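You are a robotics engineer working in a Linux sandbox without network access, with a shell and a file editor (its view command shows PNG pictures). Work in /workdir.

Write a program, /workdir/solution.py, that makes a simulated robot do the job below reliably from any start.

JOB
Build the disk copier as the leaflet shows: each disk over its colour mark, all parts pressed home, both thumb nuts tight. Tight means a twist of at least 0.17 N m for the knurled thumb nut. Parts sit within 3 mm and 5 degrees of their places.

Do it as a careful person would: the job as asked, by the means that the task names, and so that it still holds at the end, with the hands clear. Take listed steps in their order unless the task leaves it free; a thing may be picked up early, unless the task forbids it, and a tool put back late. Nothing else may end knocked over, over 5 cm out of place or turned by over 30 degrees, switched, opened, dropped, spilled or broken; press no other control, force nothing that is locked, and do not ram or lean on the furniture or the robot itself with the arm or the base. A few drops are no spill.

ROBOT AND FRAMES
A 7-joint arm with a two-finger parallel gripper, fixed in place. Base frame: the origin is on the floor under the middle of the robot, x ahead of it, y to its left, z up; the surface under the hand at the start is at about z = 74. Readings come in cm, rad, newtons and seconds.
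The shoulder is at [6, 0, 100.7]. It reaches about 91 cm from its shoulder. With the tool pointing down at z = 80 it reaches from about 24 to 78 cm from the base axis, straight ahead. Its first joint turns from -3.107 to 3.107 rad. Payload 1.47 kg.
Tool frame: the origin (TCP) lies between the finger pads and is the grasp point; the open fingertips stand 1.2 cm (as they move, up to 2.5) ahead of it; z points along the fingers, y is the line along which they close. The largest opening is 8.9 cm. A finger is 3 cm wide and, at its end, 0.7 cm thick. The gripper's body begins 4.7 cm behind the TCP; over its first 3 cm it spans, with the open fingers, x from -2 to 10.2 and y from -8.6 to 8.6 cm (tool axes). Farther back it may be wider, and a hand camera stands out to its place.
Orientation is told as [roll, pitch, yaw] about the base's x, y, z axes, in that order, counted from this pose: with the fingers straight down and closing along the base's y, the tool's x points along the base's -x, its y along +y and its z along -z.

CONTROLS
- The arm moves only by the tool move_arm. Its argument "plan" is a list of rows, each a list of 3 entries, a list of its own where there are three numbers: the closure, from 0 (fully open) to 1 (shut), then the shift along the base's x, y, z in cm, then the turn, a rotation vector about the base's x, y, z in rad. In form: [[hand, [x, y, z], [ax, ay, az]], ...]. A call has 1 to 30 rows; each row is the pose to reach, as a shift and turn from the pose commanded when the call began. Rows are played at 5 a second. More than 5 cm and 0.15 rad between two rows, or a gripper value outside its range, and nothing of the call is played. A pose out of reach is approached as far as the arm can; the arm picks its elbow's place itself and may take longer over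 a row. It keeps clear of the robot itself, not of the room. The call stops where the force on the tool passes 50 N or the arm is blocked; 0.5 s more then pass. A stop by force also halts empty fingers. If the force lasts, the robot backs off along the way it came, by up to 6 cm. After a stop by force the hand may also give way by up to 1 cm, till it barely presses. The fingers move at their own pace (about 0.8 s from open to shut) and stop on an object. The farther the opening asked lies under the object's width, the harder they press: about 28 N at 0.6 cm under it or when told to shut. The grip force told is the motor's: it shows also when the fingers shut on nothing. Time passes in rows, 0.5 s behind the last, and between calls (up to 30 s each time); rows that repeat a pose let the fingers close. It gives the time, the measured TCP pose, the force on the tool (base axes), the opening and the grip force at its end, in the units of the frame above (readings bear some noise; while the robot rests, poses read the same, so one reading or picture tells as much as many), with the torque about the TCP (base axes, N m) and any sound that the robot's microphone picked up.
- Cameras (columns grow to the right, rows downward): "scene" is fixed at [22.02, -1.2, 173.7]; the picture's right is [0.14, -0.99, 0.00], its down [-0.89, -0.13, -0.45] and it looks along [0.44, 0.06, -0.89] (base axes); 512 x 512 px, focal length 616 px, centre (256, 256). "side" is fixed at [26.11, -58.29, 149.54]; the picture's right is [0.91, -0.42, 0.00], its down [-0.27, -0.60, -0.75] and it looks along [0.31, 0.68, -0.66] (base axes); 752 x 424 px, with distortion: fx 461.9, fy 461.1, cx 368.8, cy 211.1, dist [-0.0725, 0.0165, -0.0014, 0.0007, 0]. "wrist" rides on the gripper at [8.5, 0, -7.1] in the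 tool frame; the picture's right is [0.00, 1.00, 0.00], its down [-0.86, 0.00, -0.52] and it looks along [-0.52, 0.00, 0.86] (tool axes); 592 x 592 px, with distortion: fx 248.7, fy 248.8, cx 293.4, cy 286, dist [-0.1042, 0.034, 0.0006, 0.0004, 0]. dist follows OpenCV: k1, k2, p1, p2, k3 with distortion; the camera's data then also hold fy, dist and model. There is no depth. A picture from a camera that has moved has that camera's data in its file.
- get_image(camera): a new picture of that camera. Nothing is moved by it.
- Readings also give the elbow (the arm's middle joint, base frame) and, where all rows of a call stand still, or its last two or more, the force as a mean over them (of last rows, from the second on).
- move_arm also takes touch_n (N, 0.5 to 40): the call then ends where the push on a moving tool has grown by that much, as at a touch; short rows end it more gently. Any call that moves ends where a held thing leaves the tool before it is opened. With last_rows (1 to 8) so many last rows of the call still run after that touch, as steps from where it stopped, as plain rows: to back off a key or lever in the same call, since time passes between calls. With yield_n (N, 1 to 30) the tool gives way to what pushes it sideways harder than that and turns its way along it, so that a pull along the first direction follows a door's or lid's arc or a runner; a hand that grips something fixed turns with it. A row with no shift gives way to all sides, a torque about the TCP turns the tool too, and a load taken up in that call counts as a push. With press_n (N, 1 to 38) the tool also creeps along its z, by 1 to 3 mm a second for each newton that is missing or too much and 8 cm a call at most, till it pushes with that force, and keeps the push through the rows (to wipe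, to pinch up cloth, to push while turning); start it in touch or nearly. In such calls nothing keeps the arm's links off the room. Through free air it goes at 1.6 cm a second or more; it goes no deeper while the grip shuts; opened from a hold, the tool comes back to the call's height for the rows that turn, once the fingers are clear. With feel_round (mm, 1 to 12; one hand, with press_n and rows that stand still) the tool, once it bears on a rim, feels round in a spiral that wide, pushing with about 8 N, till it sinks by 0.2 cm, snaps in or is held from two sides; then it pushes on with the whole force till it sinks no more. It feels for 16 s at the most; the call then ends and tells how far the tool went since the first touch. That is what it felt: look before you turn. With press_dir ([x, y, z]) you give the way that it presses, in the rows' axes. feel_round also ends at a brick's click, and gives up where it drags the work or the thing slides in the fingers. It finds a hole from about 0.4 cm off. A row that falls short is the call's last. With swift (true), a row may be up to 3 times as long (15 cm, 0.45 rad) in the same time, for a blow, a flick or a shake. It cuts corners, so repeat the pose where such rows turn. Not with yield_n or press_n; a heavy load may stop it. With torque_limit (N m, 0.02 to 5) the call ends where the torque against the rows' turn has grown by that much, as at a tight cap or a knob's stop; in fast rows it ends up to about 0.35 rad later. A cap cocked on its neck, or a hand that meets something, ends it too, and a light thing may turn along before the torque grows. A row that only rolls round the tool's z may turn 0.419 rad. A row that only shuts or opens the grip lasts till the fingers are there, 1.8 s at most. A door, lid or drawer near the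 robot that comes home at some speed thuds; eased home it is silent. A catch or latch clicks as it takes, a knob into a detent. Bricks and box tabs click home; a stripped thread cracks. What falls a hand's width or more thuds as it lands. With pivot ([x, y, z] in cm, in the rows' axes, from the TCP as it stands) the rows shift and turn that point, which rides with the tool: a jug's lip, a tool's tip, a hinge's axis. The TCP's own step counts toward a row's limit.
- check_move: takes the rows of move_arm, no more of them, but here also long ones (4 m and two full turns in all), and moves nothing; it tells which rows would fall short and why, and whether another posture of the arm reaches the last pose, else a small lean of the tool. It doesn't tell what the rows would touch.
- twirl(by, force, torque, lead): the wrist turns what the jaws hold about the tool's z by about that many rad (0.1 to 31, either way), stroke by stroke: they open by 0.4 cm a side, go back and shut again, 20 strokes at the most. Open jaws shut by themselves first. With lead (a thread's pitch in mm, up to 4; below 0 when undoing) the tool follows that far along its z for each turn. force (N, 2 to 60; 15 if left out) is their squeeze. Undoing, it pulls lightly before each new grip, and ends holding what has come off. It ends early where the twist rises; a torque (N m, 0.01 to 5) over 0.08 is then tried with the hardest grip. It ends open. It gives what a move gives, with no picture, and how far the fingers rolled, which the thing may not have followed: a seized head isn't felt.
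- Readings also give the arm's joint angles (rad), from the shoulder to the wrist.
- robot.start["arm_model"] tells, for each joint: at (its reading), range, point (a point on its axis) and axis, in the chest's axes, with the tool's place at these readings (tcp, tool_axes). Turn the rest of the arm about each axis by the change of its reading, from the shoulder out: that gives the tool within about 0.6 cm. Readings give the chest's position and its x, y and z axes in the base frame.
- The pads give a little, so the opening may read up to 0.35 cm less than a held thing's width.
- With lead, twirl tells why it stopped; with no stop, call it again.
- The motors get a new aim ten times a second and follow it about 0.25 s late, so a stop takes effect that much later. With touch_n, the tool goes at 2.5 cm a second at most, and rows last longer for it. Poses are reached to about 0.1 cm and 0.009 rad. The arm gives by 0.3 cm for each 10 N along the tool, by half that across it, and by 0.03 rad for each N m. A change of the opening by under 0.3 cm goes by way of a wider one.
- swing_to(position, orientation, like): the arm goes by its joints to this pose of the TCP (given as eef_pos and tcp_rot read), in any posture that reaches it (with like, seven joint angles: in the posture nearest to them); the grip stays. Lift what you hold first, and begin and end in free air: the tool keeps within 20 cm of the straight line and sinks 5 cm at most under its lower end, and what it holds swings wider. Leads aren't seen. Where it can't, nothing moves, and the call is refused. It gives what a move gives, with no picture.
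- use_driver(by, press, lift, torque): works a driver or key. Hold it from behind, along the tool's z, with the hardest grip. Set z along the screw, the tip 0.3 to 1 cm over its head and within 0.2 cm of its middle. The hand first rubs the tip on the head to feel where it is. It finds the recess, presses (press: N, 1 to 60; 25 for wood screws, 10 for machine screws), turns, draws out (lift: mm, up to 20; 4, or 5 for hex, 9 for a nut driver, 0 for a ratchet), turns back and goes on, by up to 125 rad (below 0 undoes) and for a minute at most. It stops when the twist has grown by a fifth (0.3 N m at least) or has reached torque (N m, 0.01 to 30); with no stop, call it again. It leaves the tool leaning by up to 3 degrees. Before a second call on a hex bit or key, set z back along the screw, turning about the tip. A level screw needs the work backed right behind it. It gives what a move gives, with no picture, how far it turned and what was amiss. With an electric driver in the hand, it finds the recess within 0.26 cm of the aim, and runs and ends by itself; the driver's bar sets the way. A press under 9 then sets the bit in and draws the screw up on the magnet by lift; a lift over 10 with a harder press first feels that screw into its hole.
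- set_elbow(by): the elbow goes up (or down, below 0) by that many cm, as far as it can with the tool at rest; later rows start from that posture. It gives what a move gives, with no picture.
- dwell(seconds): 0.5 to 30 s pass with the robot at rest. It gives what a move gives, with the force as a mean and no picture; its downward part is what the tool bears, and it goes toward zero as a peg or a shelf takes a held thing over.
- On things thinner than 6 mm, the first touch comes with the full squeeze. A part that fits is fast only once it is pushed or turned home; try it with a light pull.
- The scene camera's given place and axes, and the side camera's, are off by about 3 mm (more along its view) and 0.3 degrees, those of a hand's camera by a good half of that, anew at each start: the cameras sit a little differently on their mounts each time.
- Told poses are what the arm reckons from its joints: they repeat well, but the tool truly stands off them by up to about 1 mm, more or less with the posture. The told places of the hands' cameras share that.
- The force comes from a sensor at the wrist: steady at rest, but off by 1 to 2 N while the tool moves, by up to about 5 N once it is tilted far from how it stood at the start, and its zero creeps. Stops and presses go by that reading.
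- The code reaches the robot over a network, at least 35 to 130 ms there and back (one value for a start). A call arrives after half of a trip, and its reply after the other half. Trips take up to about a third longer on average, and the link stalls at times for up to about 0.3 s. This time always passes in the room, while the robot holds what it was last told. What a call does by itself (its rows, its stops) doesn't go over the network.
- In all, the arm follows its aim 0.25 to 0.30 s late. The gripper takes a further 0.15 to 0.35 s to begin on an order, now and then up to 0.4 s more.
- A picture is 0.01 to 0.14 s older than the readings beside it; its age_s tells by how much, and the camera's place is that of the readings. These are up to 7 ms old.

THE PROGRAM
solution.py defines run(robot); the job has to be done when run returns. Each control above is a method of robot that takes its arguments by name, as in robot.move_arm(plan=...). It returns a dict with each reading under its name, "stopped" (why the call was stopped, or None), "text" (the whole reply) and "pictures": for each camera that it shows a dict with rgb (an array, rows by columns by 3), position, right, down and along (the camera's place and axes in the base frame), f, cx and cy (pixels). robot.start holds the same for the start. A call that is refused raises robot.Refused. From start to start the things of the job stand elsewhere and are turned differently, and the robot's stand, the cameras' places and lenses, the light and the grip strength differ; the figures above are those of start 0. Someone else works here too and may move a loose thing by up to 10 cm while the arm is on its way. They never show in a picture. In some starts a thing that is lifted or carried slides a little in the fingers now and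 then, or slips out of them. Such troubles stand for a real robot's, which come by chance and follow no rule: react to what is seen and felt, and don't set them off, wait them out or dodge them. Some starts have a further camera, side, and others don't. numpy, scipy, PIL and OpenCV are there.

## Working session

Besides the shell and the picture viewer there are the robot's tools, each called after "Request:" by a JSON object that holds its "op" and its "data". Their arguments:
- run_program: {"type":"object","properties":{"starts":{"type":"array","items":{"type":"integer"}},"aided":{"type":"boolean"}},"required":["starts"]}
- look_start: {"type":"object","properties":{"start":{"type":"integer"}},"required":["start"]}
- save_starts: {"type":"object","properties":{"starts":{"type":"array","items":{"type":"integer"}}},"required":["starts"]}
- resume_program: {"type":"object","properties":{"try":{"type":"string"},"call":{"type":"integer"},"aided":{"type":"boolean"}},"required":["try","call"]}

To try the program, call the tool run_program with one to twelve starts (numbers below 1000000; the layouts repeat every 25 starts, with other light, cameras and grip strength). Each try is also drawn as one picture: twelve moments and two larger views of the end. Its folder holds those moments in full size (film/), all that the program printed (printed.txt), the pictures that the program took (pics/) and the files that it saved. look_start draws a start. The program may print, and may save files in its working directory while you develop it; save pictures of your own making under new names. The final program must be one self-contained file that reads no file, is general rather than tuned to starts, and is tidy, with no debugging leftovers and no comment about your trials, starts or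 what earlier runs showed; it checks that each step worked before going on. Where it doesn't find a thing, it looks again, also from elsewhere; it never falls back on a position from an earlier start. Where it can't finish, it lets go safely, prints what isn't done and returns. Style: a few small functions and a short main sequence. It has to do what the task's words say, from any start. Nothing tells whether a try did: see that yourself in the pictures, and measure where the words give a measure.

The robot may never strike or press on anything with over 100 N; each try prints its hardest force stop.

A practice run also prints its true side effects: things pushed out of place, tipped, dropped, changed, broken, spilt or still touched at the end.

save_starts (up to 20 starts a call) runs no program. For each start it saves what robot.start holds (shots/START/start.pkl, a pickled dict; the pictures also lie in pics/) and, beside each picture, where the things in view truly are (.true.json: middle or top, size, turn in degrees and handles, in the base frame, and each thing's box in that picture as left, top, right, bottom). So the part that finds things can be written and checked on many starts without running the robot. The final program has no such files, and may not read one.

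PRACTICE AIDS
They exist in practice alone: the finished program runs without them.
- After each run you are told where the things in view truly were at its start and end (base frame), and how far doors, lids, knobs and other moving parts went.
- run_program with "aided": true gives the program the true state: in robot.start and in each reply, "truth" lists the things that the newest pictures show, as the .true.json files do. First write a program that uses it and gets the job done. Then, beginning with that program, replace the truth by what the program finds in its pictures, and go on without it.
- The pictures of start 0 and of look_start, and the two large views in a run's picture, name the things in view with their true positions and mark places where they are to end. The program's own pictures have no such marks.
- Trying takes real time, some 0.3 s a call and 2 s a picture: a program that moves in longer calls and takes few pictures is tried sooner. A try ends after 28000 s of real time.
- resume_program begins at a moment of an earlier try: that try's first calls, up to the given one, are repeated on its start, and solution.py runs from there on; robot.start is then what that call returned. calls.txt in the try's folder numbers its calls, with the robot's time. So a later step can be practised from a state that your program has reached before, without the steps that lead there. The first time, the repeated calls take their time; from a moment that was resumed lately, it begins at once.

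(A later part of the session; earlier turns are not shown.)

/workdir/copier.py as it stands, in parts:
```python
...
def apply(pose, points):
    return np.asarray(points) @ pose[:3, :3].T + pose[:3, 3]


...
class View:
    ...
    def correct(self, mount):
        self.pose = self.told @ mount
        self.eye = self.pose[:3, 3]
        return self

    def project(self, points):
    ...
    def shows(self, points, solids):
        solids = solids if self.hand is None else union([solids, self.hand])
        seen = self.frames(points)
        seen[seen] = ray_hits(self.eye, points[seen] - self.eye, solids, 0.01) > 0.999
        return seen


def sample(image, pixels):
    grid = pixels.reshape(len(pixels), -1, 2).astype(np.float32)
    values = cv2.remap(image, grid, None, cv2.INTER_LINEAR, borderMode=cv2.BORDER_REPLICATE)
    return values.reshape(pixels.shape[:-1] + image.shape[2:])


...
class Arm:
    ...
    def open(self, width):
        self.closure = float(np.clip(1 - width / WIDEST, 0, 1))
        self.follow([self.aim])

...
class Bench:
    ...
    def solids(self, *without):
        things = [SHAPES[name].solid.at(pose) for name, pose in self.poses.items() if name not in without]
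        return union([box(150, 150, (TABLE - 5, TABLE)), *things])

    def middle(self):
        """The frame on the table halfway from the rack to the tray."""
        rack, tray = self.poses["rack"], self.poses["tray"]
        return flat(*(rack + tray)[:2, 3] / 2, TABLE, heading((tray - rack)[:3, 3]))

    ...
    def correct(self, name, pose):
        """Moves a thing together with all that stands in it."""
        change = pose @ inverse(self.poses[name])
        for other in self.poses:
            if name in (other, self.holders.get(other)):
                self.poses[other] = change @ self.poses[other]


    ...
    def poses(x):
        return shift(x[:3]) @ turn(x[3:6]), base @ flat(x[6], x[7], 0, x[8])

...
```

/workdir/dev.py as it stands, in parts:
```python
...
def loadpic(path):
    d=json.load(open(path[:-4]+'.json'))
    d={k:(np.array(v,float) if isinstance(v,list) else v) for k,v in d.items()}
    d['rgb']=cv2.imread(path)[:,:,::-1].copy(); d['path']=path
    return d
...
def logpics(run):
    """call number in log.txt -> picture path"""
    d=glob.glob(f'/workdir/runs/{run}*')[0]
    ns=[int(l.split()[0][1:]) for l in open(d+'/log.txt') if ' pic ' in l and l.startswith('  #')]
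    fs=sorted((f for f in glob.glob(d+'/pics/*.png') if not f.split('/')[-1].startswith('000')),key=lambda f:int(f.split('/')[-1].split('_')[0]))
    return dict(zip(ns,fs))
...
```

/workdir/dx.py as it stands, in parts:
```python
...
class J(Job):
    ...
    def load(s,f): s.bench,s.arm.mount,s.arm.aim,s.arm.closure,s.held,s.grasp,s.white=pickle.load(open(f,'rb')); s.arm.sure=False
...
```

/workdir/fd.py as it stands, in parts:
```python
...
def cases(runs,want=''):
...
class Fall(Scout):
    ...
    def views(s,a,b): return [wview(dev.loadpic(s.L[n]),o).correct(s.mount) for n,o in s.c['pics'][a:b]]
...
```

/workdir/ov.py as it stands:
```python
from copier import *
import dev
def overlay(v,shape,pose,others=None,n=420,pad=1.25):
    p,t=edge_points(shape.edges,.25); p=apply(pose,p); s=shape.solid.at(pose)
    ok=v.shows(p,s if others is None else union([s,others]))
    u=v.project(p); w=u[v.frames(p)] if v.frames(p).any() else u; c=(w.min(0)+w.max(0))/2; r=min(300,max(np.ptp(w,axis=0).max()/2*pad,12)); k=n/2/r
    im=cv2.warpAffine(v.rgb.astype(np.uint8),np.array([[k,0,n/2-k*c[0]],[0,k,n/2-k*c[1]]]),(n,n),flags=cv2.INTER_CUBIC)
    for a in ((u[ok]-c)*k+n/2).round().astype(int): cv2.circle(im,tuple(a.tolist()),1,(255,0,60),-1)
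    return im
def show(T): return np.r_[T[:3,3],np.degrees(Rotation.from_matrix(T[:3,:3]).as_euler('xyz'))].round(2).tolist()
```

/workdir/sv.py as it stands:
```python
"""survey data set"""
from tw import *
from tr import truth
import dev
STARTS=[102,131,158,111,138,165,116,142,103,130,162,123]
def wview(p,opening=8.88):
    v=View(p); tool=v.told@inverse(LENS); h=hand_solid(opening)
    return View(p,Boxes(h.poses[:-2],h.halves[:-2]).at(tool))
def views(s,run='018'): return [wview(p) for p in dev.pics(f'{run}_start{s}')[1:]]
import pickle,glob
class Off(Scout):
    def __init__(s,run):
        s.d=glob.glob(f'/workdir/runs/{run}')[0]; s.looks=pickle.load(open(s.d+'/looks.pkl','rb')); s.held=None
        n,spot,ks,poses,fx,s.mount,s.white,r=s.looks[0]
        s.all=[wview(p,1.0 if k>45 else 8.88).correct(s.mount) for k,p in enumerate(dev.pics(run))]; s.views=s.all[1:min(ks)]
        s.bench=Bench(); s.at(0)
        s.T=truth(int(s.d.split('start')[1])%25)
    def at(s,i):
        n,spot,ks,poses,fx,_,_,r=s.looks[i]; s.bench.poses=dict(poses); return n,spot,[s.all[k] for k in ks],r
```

View /workdir/v/a.png

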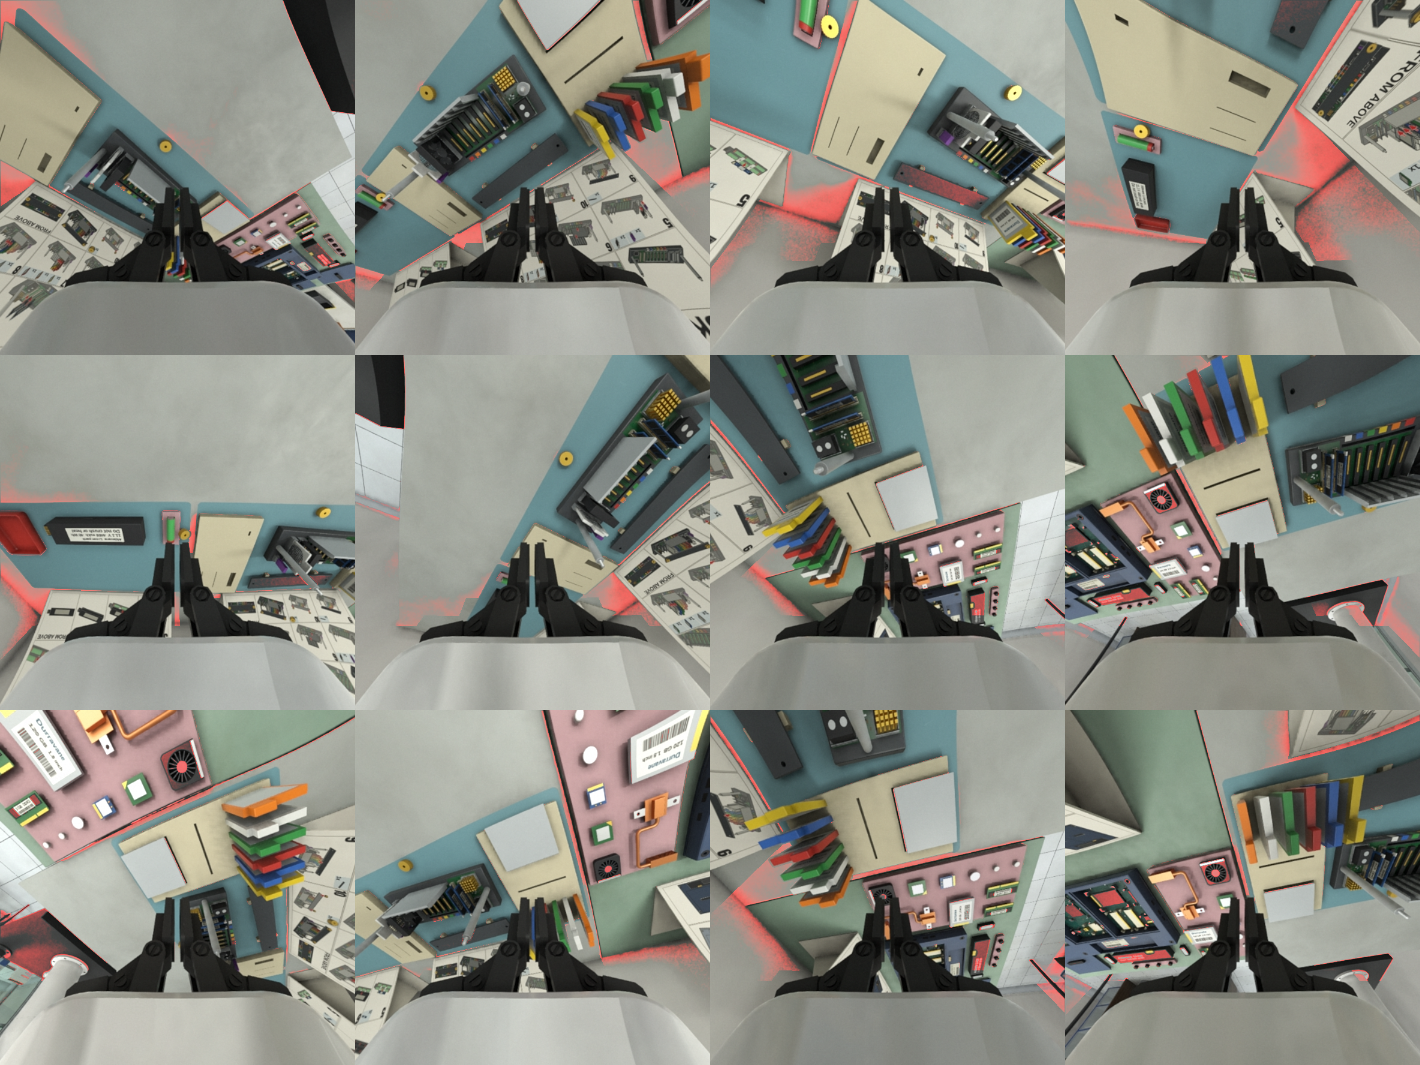

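```bash
cd /workdir && cat > t62.py <<'EOF'
from fd import *
import glob
def feat(v,white,pts,others):
    s=v.shows(pts,others)
    if s.sum()<4: return None
    rgb=sample(cv2.GaussianBlur(np.float32(v.rgb),None,0.8)/np.float32(white),v.project(pts[s])); r,g,b=rgb.T; level=(r+g+b)/3+0.045
    return np.median([(r-g)/level,((r+g)/2-b)/level,np.log(level-0.035)],axis=1)
for r in sorted(glob.glob('runs/02[367]_*')):
    r=r[5:]; f=min(glob.glob(f'runs/{r}/state_*.pkl'),key=lambda f:int(f.split('_')[-1][:-4])); bench,mount,_,_,_,_,white=pickle.load(open(f,'rb'))
    L=dev.logpics(r); V=[wview(dev.loadpic(L[k]),8.88).correct(mount) for k in sorted(L)[:18]]; sol=bench.solids()
    w=bench.poses['front wall']; face=apply(w,[(x,0.22,z) for x in np.linspace(-4,4,5) for z in (5,6,7,8)]); wb=bench.poses['back wall']; face=np.r_[face,apply(wb,[(x,0.22,z) for x in np.linspace(-4,4,5) for z in (5,6,7,8)])]
    top=apply(w,[(x,0,8.82) for x in np.linspace(-4,4,9)])
    table=apply(bench.middle(),[(x,-19,0.05) for x in np.linspace(-25,25,20)])
    o=[]
    for p in (face,top,table):
        F=np.array([x for x in (feat(v,white,p,sol) for v in V) if x is not None]).reshape(-1,3); o.append(np.r_[np.median(F,0),F[:,2].min(),F[:,2].max()].round(3) if len(F) else None)
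    print(r,*o)
for r,c in (('027_start524',[52.8,22.7,76.62]),('026_start407',[61.9,12.9,76.62])):
    f=Fall(cases([r],'wall')[0]); V=f.views(0,14)
    for v in V: 
        x=feat(v,f.white,c+np.array([(a,b,0) for a in (-3,0,3) for b in (-3,0,3)]),f.bench.solids())
        if x is not None: print(r,x)
EOF
python3 t62.py
```

```text
023_start326 [ 0.008  0.059 -0.434 -0.652 -0.177] [-0.016 -0.032 -0.071 -0.215  0.07 ] [-0.019 -0.008 -0.041 -0.134  0.028]
023_start327 [ 0.007  0.063 -0.564 -0.606 -0.381] [-0.018 -0.025 -0.195 -0.252 -0.052] [-0.02  -0.    -0.124 -0.26   0.069]
023_start328 [ 0.006  0.06  -0.444 -0.468 -0.397] [-0.025 -0.037 -0.03  -0.171  0.104] [-0.02  -0.008 -0.048 -0.14   0.064]
023_start333 [ 0.012  0.042 -0.581 -0.583 -0.34 ] [-0.024 -0.035 -0.069 -0.187  0.018] [-0.021 -0.009 -0.032 -0.145  0.075]
023_start335 [ 0.02   0.087 -0.464 -0.967 -0.354] [-0.018 -0.022 -0.043 -0.266  0.05 ] [-0.009  0.006 -0.029 -0.136  0.046]
023_start343 [ 0.016  0.067 -0.402 -0.498 -0.36 ] [-0.016 -0.03   0.027 -0.135  0.123] [-0.015 -0.008 -0.038 -0.154  0.058]
023_start346 [ 0.017  0.05  -0.546 -0.635 -0.277] [-0.015 -0.025 -0.027 -0.226  0.066] [-0.02  -0.007 -0.073 -0.15   0.127]
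023_start348 [ 0.014  0.07  -0.519 -0.703 -0.447] [-0.017 -0.03  -0.071 -0.305  0.046] [-0.015 -0.004 -0.018 -0.148  0.079]
026_start404 [ 0.013  0.046 -0.475 -0.517 -0.322] [-0.02  -0.032 -0.054 -0.252  0.093] [-0.016 -0.008 -0.035 -0.131  0.01 ]
026_start407 [ 0.01   0.041 -0.427 -0.569 -0.285] [-0.015 -0.027 -0.016 -0.177  0.096] [-0.016 -0.003 -0.044 -0.152  0.057]
026_start412 [ 0.016  0.064 -0.445 -0.498 -0.268] [-0.015 -0.032  0.006 -0.246  0.07 ] [-0.014 -0.007 -0.073 -0.187  0.035]
026_start413 [ 0.016  0.064 -0.565 -0.727 -0.472] [-0.017 -0.025 -0.221 -0.295  0.019] [-0.014  0.003 -0.015 -0.119  0.068]
026_start414 [ 0.014  0.074 -0.414 -0.612 -0.221] [-0.019 -0.034  0.106 -0.175  0.231] [-0.019 -0.009 -0.025 -0.243  0.096]
026_start419 [ 0.01   0.06  -0.416 -0.468 -0.363] [-0.017 -0.024  0.04  -0.111  0.097] [-0.014  0.001 -0.052 -0.183  0.008]
026_start420 [ 0.005  0.041 -0.533 -0.608 -0.316] [-0.016 -0.024 -0.096 -0.295  0.065] [-0.017 -0.006 -0.116 -0.16   0.027]
026_start422 [ 0.009  0.06  -0.427 -0.471 -0.358] [-0.019 -0.026 -0.013 -0.195  0.134] [-0.016 -0.002 -0.078 -0.142  0.08 ]
027_start500 [ 0.011  0.054 -0.518 -0.812 -0.352] [-0.015 -0.015 -0.031 -0.14   0.109] [-0.019 -0.003 -0.049 -0.2    0.014]
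027_start501 [ 0.012  0.064 -0.38  -0.54  -0.334] [-0.017 -0.035  0.052 -0.071  0.128] [-0.018 -0.007 -0.04  -0.114  0.066]
027_start502 [ 0.018  0.08  -0.487 -0.614 -0.335] [-0.015 -0.011 -0.187 -0.262  0.048] [-0.013  0.005 -0.108 -0.271  0.091]
027_start504 [ 0.009  0.042 -0.422 -0.569 -0.032] [-0.023 -0.038 -0.006 -0.183  0.104] [-0.019 -0.009 -0.015 -0.074  0.069]
027_start505 [ 0.01   0.045 -0.56  -0.684 -0.459] [-0.014 -0.024 -0.184 -0.301 -0.008] [-0.013  0.002 -0.037 -0.195  0.037]
027_start510 [ 0.026  0.087 -0.376 -0.907 -0.226] [-0.016 -0.027  0.092 -0.199  0.285] [-0.013 -0.001  0.022 -0.109  0.1  ]
027_start520 [ 0.015  0.049 -0.515 -0.704 -0.349] [-0.021 -0.031 -0.029 -0.276  0.061] [-0.018 -0.009 -0.084 -0.185  0.095]
027_start524 [ 0.009  0.057 -0.386 -0.594 -0.246] [-0.014 -0.023  0.086 -0.163  0.239] [-0.014 -0.001 -0.034 -0.111  0.068]
027_start524 [-0.02  -0.038  0.041]
027_start524 [-0.018 -0.035  0.151]
027_start524 [-0.021 -0.039  0.108]
027_start524 [-0.022 -0.04   0.177]
027_start524 [-0.022 -0.04   0.146]
027_start524 [-0.02  -0.038  0.092]
027_start524 [-0.025 -0.043  0.13 ]
027_start524 [-0.023 -0.041  0.133]
027_start524 [-0.024 -0.041  0.136]
026_start407 [-0.026 -0.036 -0.222]
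026_start407 [-0.022 -0.036 -0.125]
026_start407 [-0.025 -0.035 -0.17 ]
026_start407 [-0.018 -0.029 -0.012]
026_start407 [-0.018 -0.033 -0.093]
026_start407 [-0.025 -0.038 -0.07 ]
026_start407 [-0.026 -0.036 -0.119]
026_start407 [-0.023 -0.034 -0.154]
026_start407 [-0.026 -0.04  -0.186]
026_start407 [-0.024 -0.04  -0.065]
```

```bash
cd /workdir && ls src && wc -l src/*.py
```

```text
10_geometry.py
20_parts.py
30_vision.py
35_find.py
40_arm.py
50_plan.py
55_scout.py
60_job.py
70_main.py
  159 src/10_geometry.py
  193 src/20_parts.py
  181 src/30_vision.py
  178 src/35_find.py
  147 src/40_arm.py
  241 src/50_plan.py
  316 src/55_scout.py
  211 src/60_job.py
  139 src/70_main.py
 1765 total
```

```bash
cd /workdir && cat src/10_geometry.py src/20_parts.py
```

```text
"""Builds the disk copier: finds the parts, fits them in the leaflet's order, tightens the nuts.

Lengths are in cm, angles in rad. A pose is a 4 x 4 matrix; a part's frame has its origin in the
middle of its underside and the axes of the copier's base when the part is fitted.
"""
import itertools
from collections import namedtuple

import cv2
import numpy as np
from scipy import ndimage, optimize
from scipy.spatial.transform import Rotation

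PI = np.pi
X, Y, Z = np.eye(3)
DOWN = np.diag([-1.0, 1.0, -1.0, 1.0])
RANDOM = np.random.default_rng(0)
BOX_EDGES = [(i, i | bit) for i in range(8) for bit in (1, 2, 4) if not i & bit]


class Trouble(Exception):
    """A step did not work."""


# ---------------------------------------------------------------- geometry

def shift(*offset):
    pose = np.eye(4)
    pose[:3, 3] = np.hstack(offset)
    return pose


def turn(vector):
    pose = np.eye(4)
    pose[:3, :3] = Rotation.from_rotvec(vector).as_matrix()
    return pose


def flat(x, y, z, yaw):
    return shift(x, y, z) @ turn(yaw * Z)


def frame(origin, axes):
    pose = shift(origin)
    u, _, vt = np.linalg.svd(np.transpose(axes))
    pose[:3, :3] = u @ vt
    return pose


def inverse(pose):
    return np.linalg.inv(pose)


def apply(pose, points):
    return np.asarray(points) @ pose[:3, :3].T + pose[:3, 3]


def unit(vectors):
    return vectors / (np.linalg.norm(vectors, axis=-1, keepdims=True) + 1e-12)


def rotation_between(a, b):
    return Rotation.from_matrix(b[..., :3, :3] @ np.swapaxes(a[..., :3, :3], -1, -2)).as_rotvec()


def step_between(a, b):
    """The shift and the turn that lead from one pose to another."""
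    return np.r_[(b - a)[:3, 3], rotation_between(a, b)]


def nearly(a, b, distance, angle):
    return (np.linalg.norm((a - b)[..., :3, 3], axis=-1) < distance) & (np.linalg.norm(rotation_between(a, b), axis=-1) < angle)


def heading(vector):
    return np.arctan2(vector[..., 1], vector[..., 0])


def wrap(angle):
    return (angle + PI) % (2 * PI) - PI


class Boxes(namedtuple("Boxes", "poses halves")):
    """A solid made of boxes."""

    def at(self, pose):
        return Boxes(pose @ self.poses, self.halves)

    def corners(self):
        signs = np.array(list(itertools.product((-1, 1), repeat=3)))
        local = signs * self.halves[:, None]
        return (local @ self.poses[:, :3, :3].swapaxes(1, 2) + self.poses[:, None, :3, 3]).reshape(-1, 3)


def union(solids):
    solids = list(solids)
    return Boxes(np.concatenate([s.poses for s in solids]), np.concatenate([s.halves for s in solids]))


def box(x, y, z):
    """The box that spans three ranges; a single number stands for the range from minus it to it."""
    spans = np.array([(-r, r) if np.isscalar(r) else sorted(r) for r in (x, y, z)], float)
    return Boxes(shift(spans.mean(1))[None], np.diff(spans).T / 2)


def cylinder(radius, z, x=0.0, y=0.0):
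    slat = box(radius * np.cos(PI / 8), radius * np.sin(PI / 8), z)
    return union(slat.at(flat(x, y, 0, k * PI / 4)) for k in range(4))


def span(solid):
    heights = solid.corners()[:, 2]
    return heights.min(), heights.max()


def distances(points, solid):
    """How far each point is from each of a solid's boxes."""
    axes = solid.poses[:, :3, :3]
    local = (points @ np.hstack(axes)).reshape(*points.shape[:-1], len(axes), 3) - np.einsum("oi,oij->oj", solid.poses[:, :3, 3], axes)
    return np.linalg.norm(np.maximum(abs(local) - solid.halves, 0), axis=-1)


def gap(poses, halves, others, reach=1.5):
    """For each of n placings of a solid, given as (n, m, 4, 4) poses, its distance from others."""
    n, m, o = np.nonzero(distances(poses[..., :3, 3], others) < np.linalg.norm(halves, axis=1)[:, None] + reach)
    a, b = poses[n, m, :3, :3].swapaxes(1, 2), others.poses[o, :3, :3].swapaxes(1, 2)
    axes = np.concatenate([a, b, unit(np.cross(a[:, :, None], b[:, None]).reshape(-1, 9, 3) + 1e-6 * a[:, :1])], axis=1)
    apart = (abs(axes @ (poses[n, m] - others.poses[o])[:, :3, 3:]) - abs(axes @ a.swapaxes(1, 2)) @ halves[m, :, None]
             - abs(axes @ b.swapaxes(1, 2)) @ others.halves[o, :, None])
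    result = np.full(len(poses), reach)
    np.minimum.at(result, n, apart[..., 0].max(axis=1, initial=-99))
    return result


def ray_hits(origins, steps, solids, shrink=0.0):
    """The share of each step at which it enters the first of the solids; inf where it meets none."""
    axes = solids.poses[:, :3, :3]
    start = np.einsum("...oi,oij->...oj", np.asarray(origins)[..., None, :] - solids.poses[:, :3, 3], axes)
    step = np.einsum("...i,oij->...oj", steps, axes) + 1e-12
    halves = np.maximum(solids.halves - shrink, 0)
    near, far = (-np.sign(step) * halves - start) / step, (np.sign(step) * halves - start) / step
    enter, leave = near.max(-1), far.min(-1)
    return np.where((enter < leave) & (enter > 0), enter, np.inf).min(-1)


def outline(solid):
    """The edges of a solid's boxes, as pairs of points."""
    edges = solid.corners().reshape(-1, 8, 3)[:, BOX_EDGES].reshape(-1, 2, 3)
    edges = np.unique(edges.round(4), axis=0)
    return edges[np.linalg.norm(edges[:, 1] - edges[:, 0], axis=1) > 1e-3]


def ring(radius, x, y, z, count=12):
    angles = np.linspace(0, 2 * PI, count + 1)
    radius = radius / np.cos(PI / count)
    points = np.c_[x + radius * np.cos(angles), y + radius * np.sin(angles), np.full(count + 1, z)]
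    return np.stack([points[:-1], points[1:]], axis=1)


# ---------------------------------------------------------------- the kit

# solid: what it fills; edges: what shows of it; grips: solids with the axis to pinch them along;
# alike: the turns that leave it the same; marks: eight points on its top that lack its colour, and eight that have it.
Shape = namedtuple("Shape", "solid edges colour grips alike marks", defaults=((), (np.eye(4),), np.zeros((0, 3))))
HALF_TURNS = [turn(k * PI * Z) for k in range(2)]
QUARTER_TURNS = [turn(k * PI / 2 * Z) for k in range(4)]
ATTITUDES = [turn(k * PI / 2 * axis) for k, axis in ((0, X), (1, X), (-1, X), (1, Y), (-1, Y), (2, X))]
DISK_COLOURS = ("red", "orange", "yellow", "green", "blue", "white")
NUTS = ("left nut", "right nut")
LOOSE = ("fan", "power module", "heat sink", *NUTS)
LEAFLETS = ("first leaflet", "second leaflet", "third leaflet")
DISK_X = -5.02 + 1.7 * np.arange(6)
POST_X, POST_TOP, STUD_TOP = 12.0, 14.7, 15.9
TABLE, BOARD, SLAB, RESTS = 74.0, 2.48, 1.8, 1.2
WIDEST = 8.9
PITCH = 0.08

# Where each part ends on the base, in the leaflet's order; mouth is the height at which it enters, and glides
# is how far above its seat it may be left to its guides where the fingers have no room farther down.
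Seat = namedtuple("Seat", "x y z yaw mouth snaps glides", defaults=(False, 0))
SEATS = {
    "power module": Seat(9.8, -2.8, 2.7, 0, 3.1, True), "heat sink": Seat(9.8, 2.8, 2.7, 0, 3.1, True),
    "outer memory": Seat(7.5, 0, 2.7, 0, 3.2, True), "inner memory": Seat(5.6, 0, 2.7, 0, 3.2, True),
    "fan": Seat(-7.43, 0, 2.5, 0, 3.7),
    "boot stick": Seat(-11.35, -3.41, 2.7, 0, 3.3, True), "dust filter": Seat(-9.82, 0, 2.5, 0, 3.85),
    "back wall": Seat(-0.77, 3.72, 1.1, 0, 2.5), "front wall": Seat(-0.77, -3.72, 1.1, PI, 2.5),
    **{f"{colour} disk": Seat(x, 0, 3.12, 0, 9.9, True, 1.3) for colour, x in zip(DISK_COLOURS, DISK_X)},
    "top bar": Seat(0, 0, POST_TOP, 0, STUD_TOP, False, 0.6),
    "left nut": Seat(-POST_X, 0, POST_TOP + 0.6, 0, STUD_TOP),
    "right nut": Seat(POST_X, 0, POST_TOP + 0.6, 0, STUD_TOP),
}


def edges_of(*solids):
    return np.concatenate([outline(solid) for solid in solids])


def patch(x, y, z, half_x, half_y):
    return box((x - half_x, x + half_x), (y - half_y, y + half_y), (z, z))


def face_ring(radius, x, z):
    return ring(radius, 0, z, x, 16)[..., [2, 0, 1]]


def base_shape():
    rims = [(9.8, 2.8, 3.09, 1.48, 1.49), (9.8, -2.8, 3.07, 1.4, 1.79), (7.5, 0, 3.16, 0.37, 3.69),
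            (5.6, 0, 3.16, 0.37, 3.69), (-7.52, 0, 3.65, 0.97, 3.31), (-9.9, 0, 3.83, 0.485, 3.41),
            (-11.47, -3.44, 3.29, 0.46, 0.9)]
    marks = [patch(x, -4.68, BOARD, 0.5, 0.37) for x in DISK_X]
    tongues = [patch(x, -0.7, 3.045, 0.11, 1.51) for x in DISK_X]
    slots = [patch(-0.78, y, BOARD, 5.25, 0.22) for y in (-3.77, 3.77)]
    body = box(12.91, 4.95, (0, BOARD - 0.03))
    sockets = [box((x - a, x + a), (y - b, y + b), (0, z)) for x, y, z, a, b in rims]
    posts = [cylinder(r, (0, z), x) for x in (-POST_X, POST_X) for r, z in ((0.63, POST_TOP), (0.27, STUD_TOP))]
    rings = [ring(r, x, 0, z) for x in (-POST_X, POST_X) for r, z in ((0.6, POST_TOP), (0.15, STUD_TOP))]
    edges = edges_of(body, *marks, *tongues, *slots, *(patch(*rim) for rim in rims))
    return Shape(union([body, *sockets, *posts]), np.concatenate([edges, *rings]), "dark")


def block_shape(x, y, z, colour, alike, prints=()):
    body = box(x / 2, y / 2, z)
    grips = [(body, axis) for axis in range(3) if 2 * body.halves[0, axis] < WIDEST - 1]
    return Shape(body, np.concatenate([outline(body), *prints]), colour, grips, alike)


def tabbed_shape(thick, wide, high, tab, top, colour, alike, prints):
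    """A plate with a tab on its upper edge."""
    body, lug = box(thick / 2, wide / 2, (0, high)), box(thick / 2, tab, (high, top))
    path = [(-wide / 2, 0), (-wide / 2, high), (tab[0], high), (tab[0], top), (tab[1], top), (tab[1], high),
            (wide / 2, high), (wide / 2, 0)]
    a, b = (np.c_[np.full(8, side * thick / 2), path] for side in (-1, 1))
    edges = [np.stack(pair, axis=1) for pair in ((a, b), (a, np.roll(a, 1, 0)), (b, np.roll(b, 1, 0)))]
    both = union([body, lug])
    return Shape(both, np.concatenate(edges + prints), colour, [(body, 1), (lug, 1), (both, 0)], alike)


def disk_shape(colour):
    panels = [box((x, x), 3.09, (0.3, 9.3)) for x in (-0.47, 0.47)] + [box((0.47, 0.47), 2.6, (2.55, 8.46))]
    look = "pale" if colour == "white" else f"{colour} frame"
    return tabbed_shape(0.94, 7.0, 10.0, (-2.86, -0.56), 11.47, look, [np.eye(4)], [edges_of(*panels)])


def power_shape():
    caps = [ring(0.39, 0, y, 1.8, 8) for y in (-0.7, 0.7)]
    marks = np.concatenate([ring(r, 0, y, 1.8, 4)[:, 0] for r in (0.1, 0.47) for y in (-0.7, 0.7)])
    return block_shape(2.2, 3.0, (0, 1.8), "black", HALF_TURNS, caps)._replace(marks=marks)


def sink_shape():
    rows = (-0.78, -0.26, 0.26, 0.78)
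    slits = union(box((1.2, 1.2), (y - 0.08, y + 0.08), (0.4, 2.0)) for y in rows)
    sides = [outline(slits.at(quarter)) for quarter in QUARTER_TURNS]
    tops = [outline(patch(0, y, 2.0, 1.2, 0.08).at(quarter)) for y in rows for quarter in QUARTER_TURNS[:2]]
    return block_shape(2.4, 2.4, (0, 2.0), "gold", QUARTER_TURNS, sides + tops)


def memory_shape():
    card = box(0.06, 3.4, (0, 3.0))
    chips = [box(0.14, (y - 0.66, y + 0.66), (0.9, 2.78)) for y in (-2.47, -0.83, 0.83, 2.47)]
    contacts = [box(0.07, y, (0, 0.5)) for y in ((-3.25, 0.85), (1.05, 3.25))]
    body = box(0.15, 3.4, (0, 3.0))
    return Shape(union([card, *chips]), edges_of(card, *chips, *contacts), "black", [(body, 1), (body, 0)])


def stick_shape():
    plug = box(0.22, 0.6, (0, 1.14))
    shape = block_shape(0.78, 1.64, (1.14, 4.46), "purple", HALF_TURNS, [outline(plug)])
    return shape._replace(solid=union([shape.solid, plug]))


def wall_shape():
    plate = box(5.2, 0.2, (0, 8.8))
    ribs = [box((max(x - 0.3, -5.2), min(x + 0.3, 5.2)), (-0.6, -0.2), (1.6, 8.25)) for x in np.arange(-3, 4) * 1.7]
    return Shape(union([plate, *ribs]), edges_of(plate, *ribs), "grey", [(box(5.2, (-0.6, 0.2), (0, 8.8)), 1)])


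def nut_shape():
    rings = [ring(r, 0, 0, z, count) for z in (0, 1.2) for r, count in ((1.2, 16), (0.26, 6))]
    body = cylinder(1.2, (0, 1.2))
    return Shape(body, np.concatenate(rings), "gold", [(box(0.4, 1.2, (0, 1.2)), 1), (body, 2)],
                 [turn(k * PI / 6 * Z) for k in range(6)], np.concatenate([ring(r, 0, 0, 1.2, 8)[:, 0] for r in (0.08, 0.7)]))


def slab_shape(*prints):
    body = box(7.34, 13.45, (0, SLAB))
    return Shape(body, edges_of(body, *prints), "beige")


def leaflet_shape():
    sheet = box(21, (0, 0.3), (0, 29.7)).at(turn(-0.51 * X))
    return Shape(sheet, outline(sheet), "paper")


SHAPES = {
    **dict.fromkeys(LEAFLETS, leaflet_shape()),
    "battery": Shape(box(11.4, 3.1, (0, 3.1)), None, "dark"),
    "cell holder": Shape(union([box(1.85, 4.25, (0, 1.4)), box(1.0, 3.4, (1.4, 2.5))]), None, "pink"),
    "bar rests": Shape(union([box(7.75, 1, (-RESTS, -0.8)), *(box((x - 0.6, x + 0.6), 3, (-RESTS, 0)) for x in (-7.75, 7.75))]),
                       None, "beige"),
    "base": base_shape(),
    "rack": slab_shape(),
    "tray": slab_shape(patch(-4.5, 7.0, SLAB, 0.79, 3.07)),
    "power module": power_shape(),
    "heat sink": sink_shape(),
    "outer memory": memory_shape(), "inner memory": memory_shape(),
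    "fan": block_shape(1.5, 6.0, (0, 6.0), "black", HALF_TURNS,
                       [face_ring(r, side * x, 3.0) for r, x in ((2.77, 0.75), (1.05, 0.75)) for side in (-1, 1)]),
    "boot stick": stick_shape(),
    "dust filter": tabbed_shape(0.46, 6.16, 6.18, (-1.06, 1.06), 7.78, "white", HALF_TURNS,
                                [face_ring(2.67, x, 3.0) for x in (-0.23, 0.23)]),
    "back wall": wall_shape(), "front wall": wall_shape(),
    **{f"{colour} disk": disk_shape(colour) for colour in DISK_COLOURS},
    "top bar": block_shape(26.2, 4.78, (0, 0.6), "dark", HALF_TURNS,
                           [ring(0.33, x, 0, 0.6, 8) for x in (-POST_X, POST_X)]),
    "left nut": nut_shape(), "right nut": nut_shape(),
}

MARKS = np.array([[(x + k, -4.68, BOARD) for k in (-0.2, 0, 0.2)] for x in DISK_X])      # the base's colour marks
RACK_FRONT = box(7.34, (-13.45, 5.5), (0, SLAB))      # what the disks leave in sight of the rack

# The slots of the rack and the tray, in their frames.
FAN_SLOT = flat(-4.5, 7.0, 0.4, 0)
DISK_SLOTS = [flat(x, 9.0, 0.4, 0) for x in 2.4 * (np.arange(6) - 2.5)]
SLOTS = {
    "back wall": ("rack", flat(0, 0.5, 0.4, 0)), "front wall": ("rack", flat(0, -5.0, 0.4, 0)),
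    "dust filter": ("rack", flat(0, -11.0, 0.4, PI / 2)), "boot stick": ("tray", flat(-5.0, -9.5, 1.0, 0)),
    "inner memory": ("tray", flat(0.5, 7.0, 0.8, 0)), "outer memory": ("tray", flat(4.5, 7.0, 0.8, 0)),
}


LENS = frame([8.5, 0, -7.05], [Y, [-0.856, 0, -0.517], [-0.517, 0, 0.856]])      # the camera in the tool frame


def fingertip(opening):
    """How far the fingertips stand ahead of the TCP."""
    return np.sqrt(5.14 ** 2 - (opening / 2 - 1) ** 2) - 2.59


def hand_solid(inner, outer=None):
    """The gripper and its camera in the tool frame, for all openings from inner to outer."""
    outer = inner if outer is None else outer
    tip, a, b = max(fingertip(inner), fingertip(outer)), inner / 2, outer / 2
    finger = union([box(1.5, (a, b + 0.7), (tip - 4.7, tip)), box(0.85, (a, b + 1.4), (tip - 4.7, tip - 0.8)),
                    box(1.4, (a, b + 1.7), (-5, tip - 3.9)), box(1.4, (a, b + 3.3), (-6, tip - 5.0)),
                    box(1.4, (a, 5.1 + 0.41 * outer), (-9, tip - 6.0))])
    body = [box((-2.1, 3.0), 5.2, (-7.7, -4.7)), box((-2.6, 3.2), 5.2, (-10, -7.7)), box((-3.1, 3.5), 5.0, (-12.5, -10)),
            box(3.75, 4.7, (-29, -12.5)), box((-5.7, -3), 1.55, (-11.4, -8.15)),
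            box((7.0, 10.8), 1.5, (-10.4, -6.4)), box((3, 8), 0.6, (-12.8, -9))]
    return union([finger, finger.at(turn(PI * Z)), *body])
```

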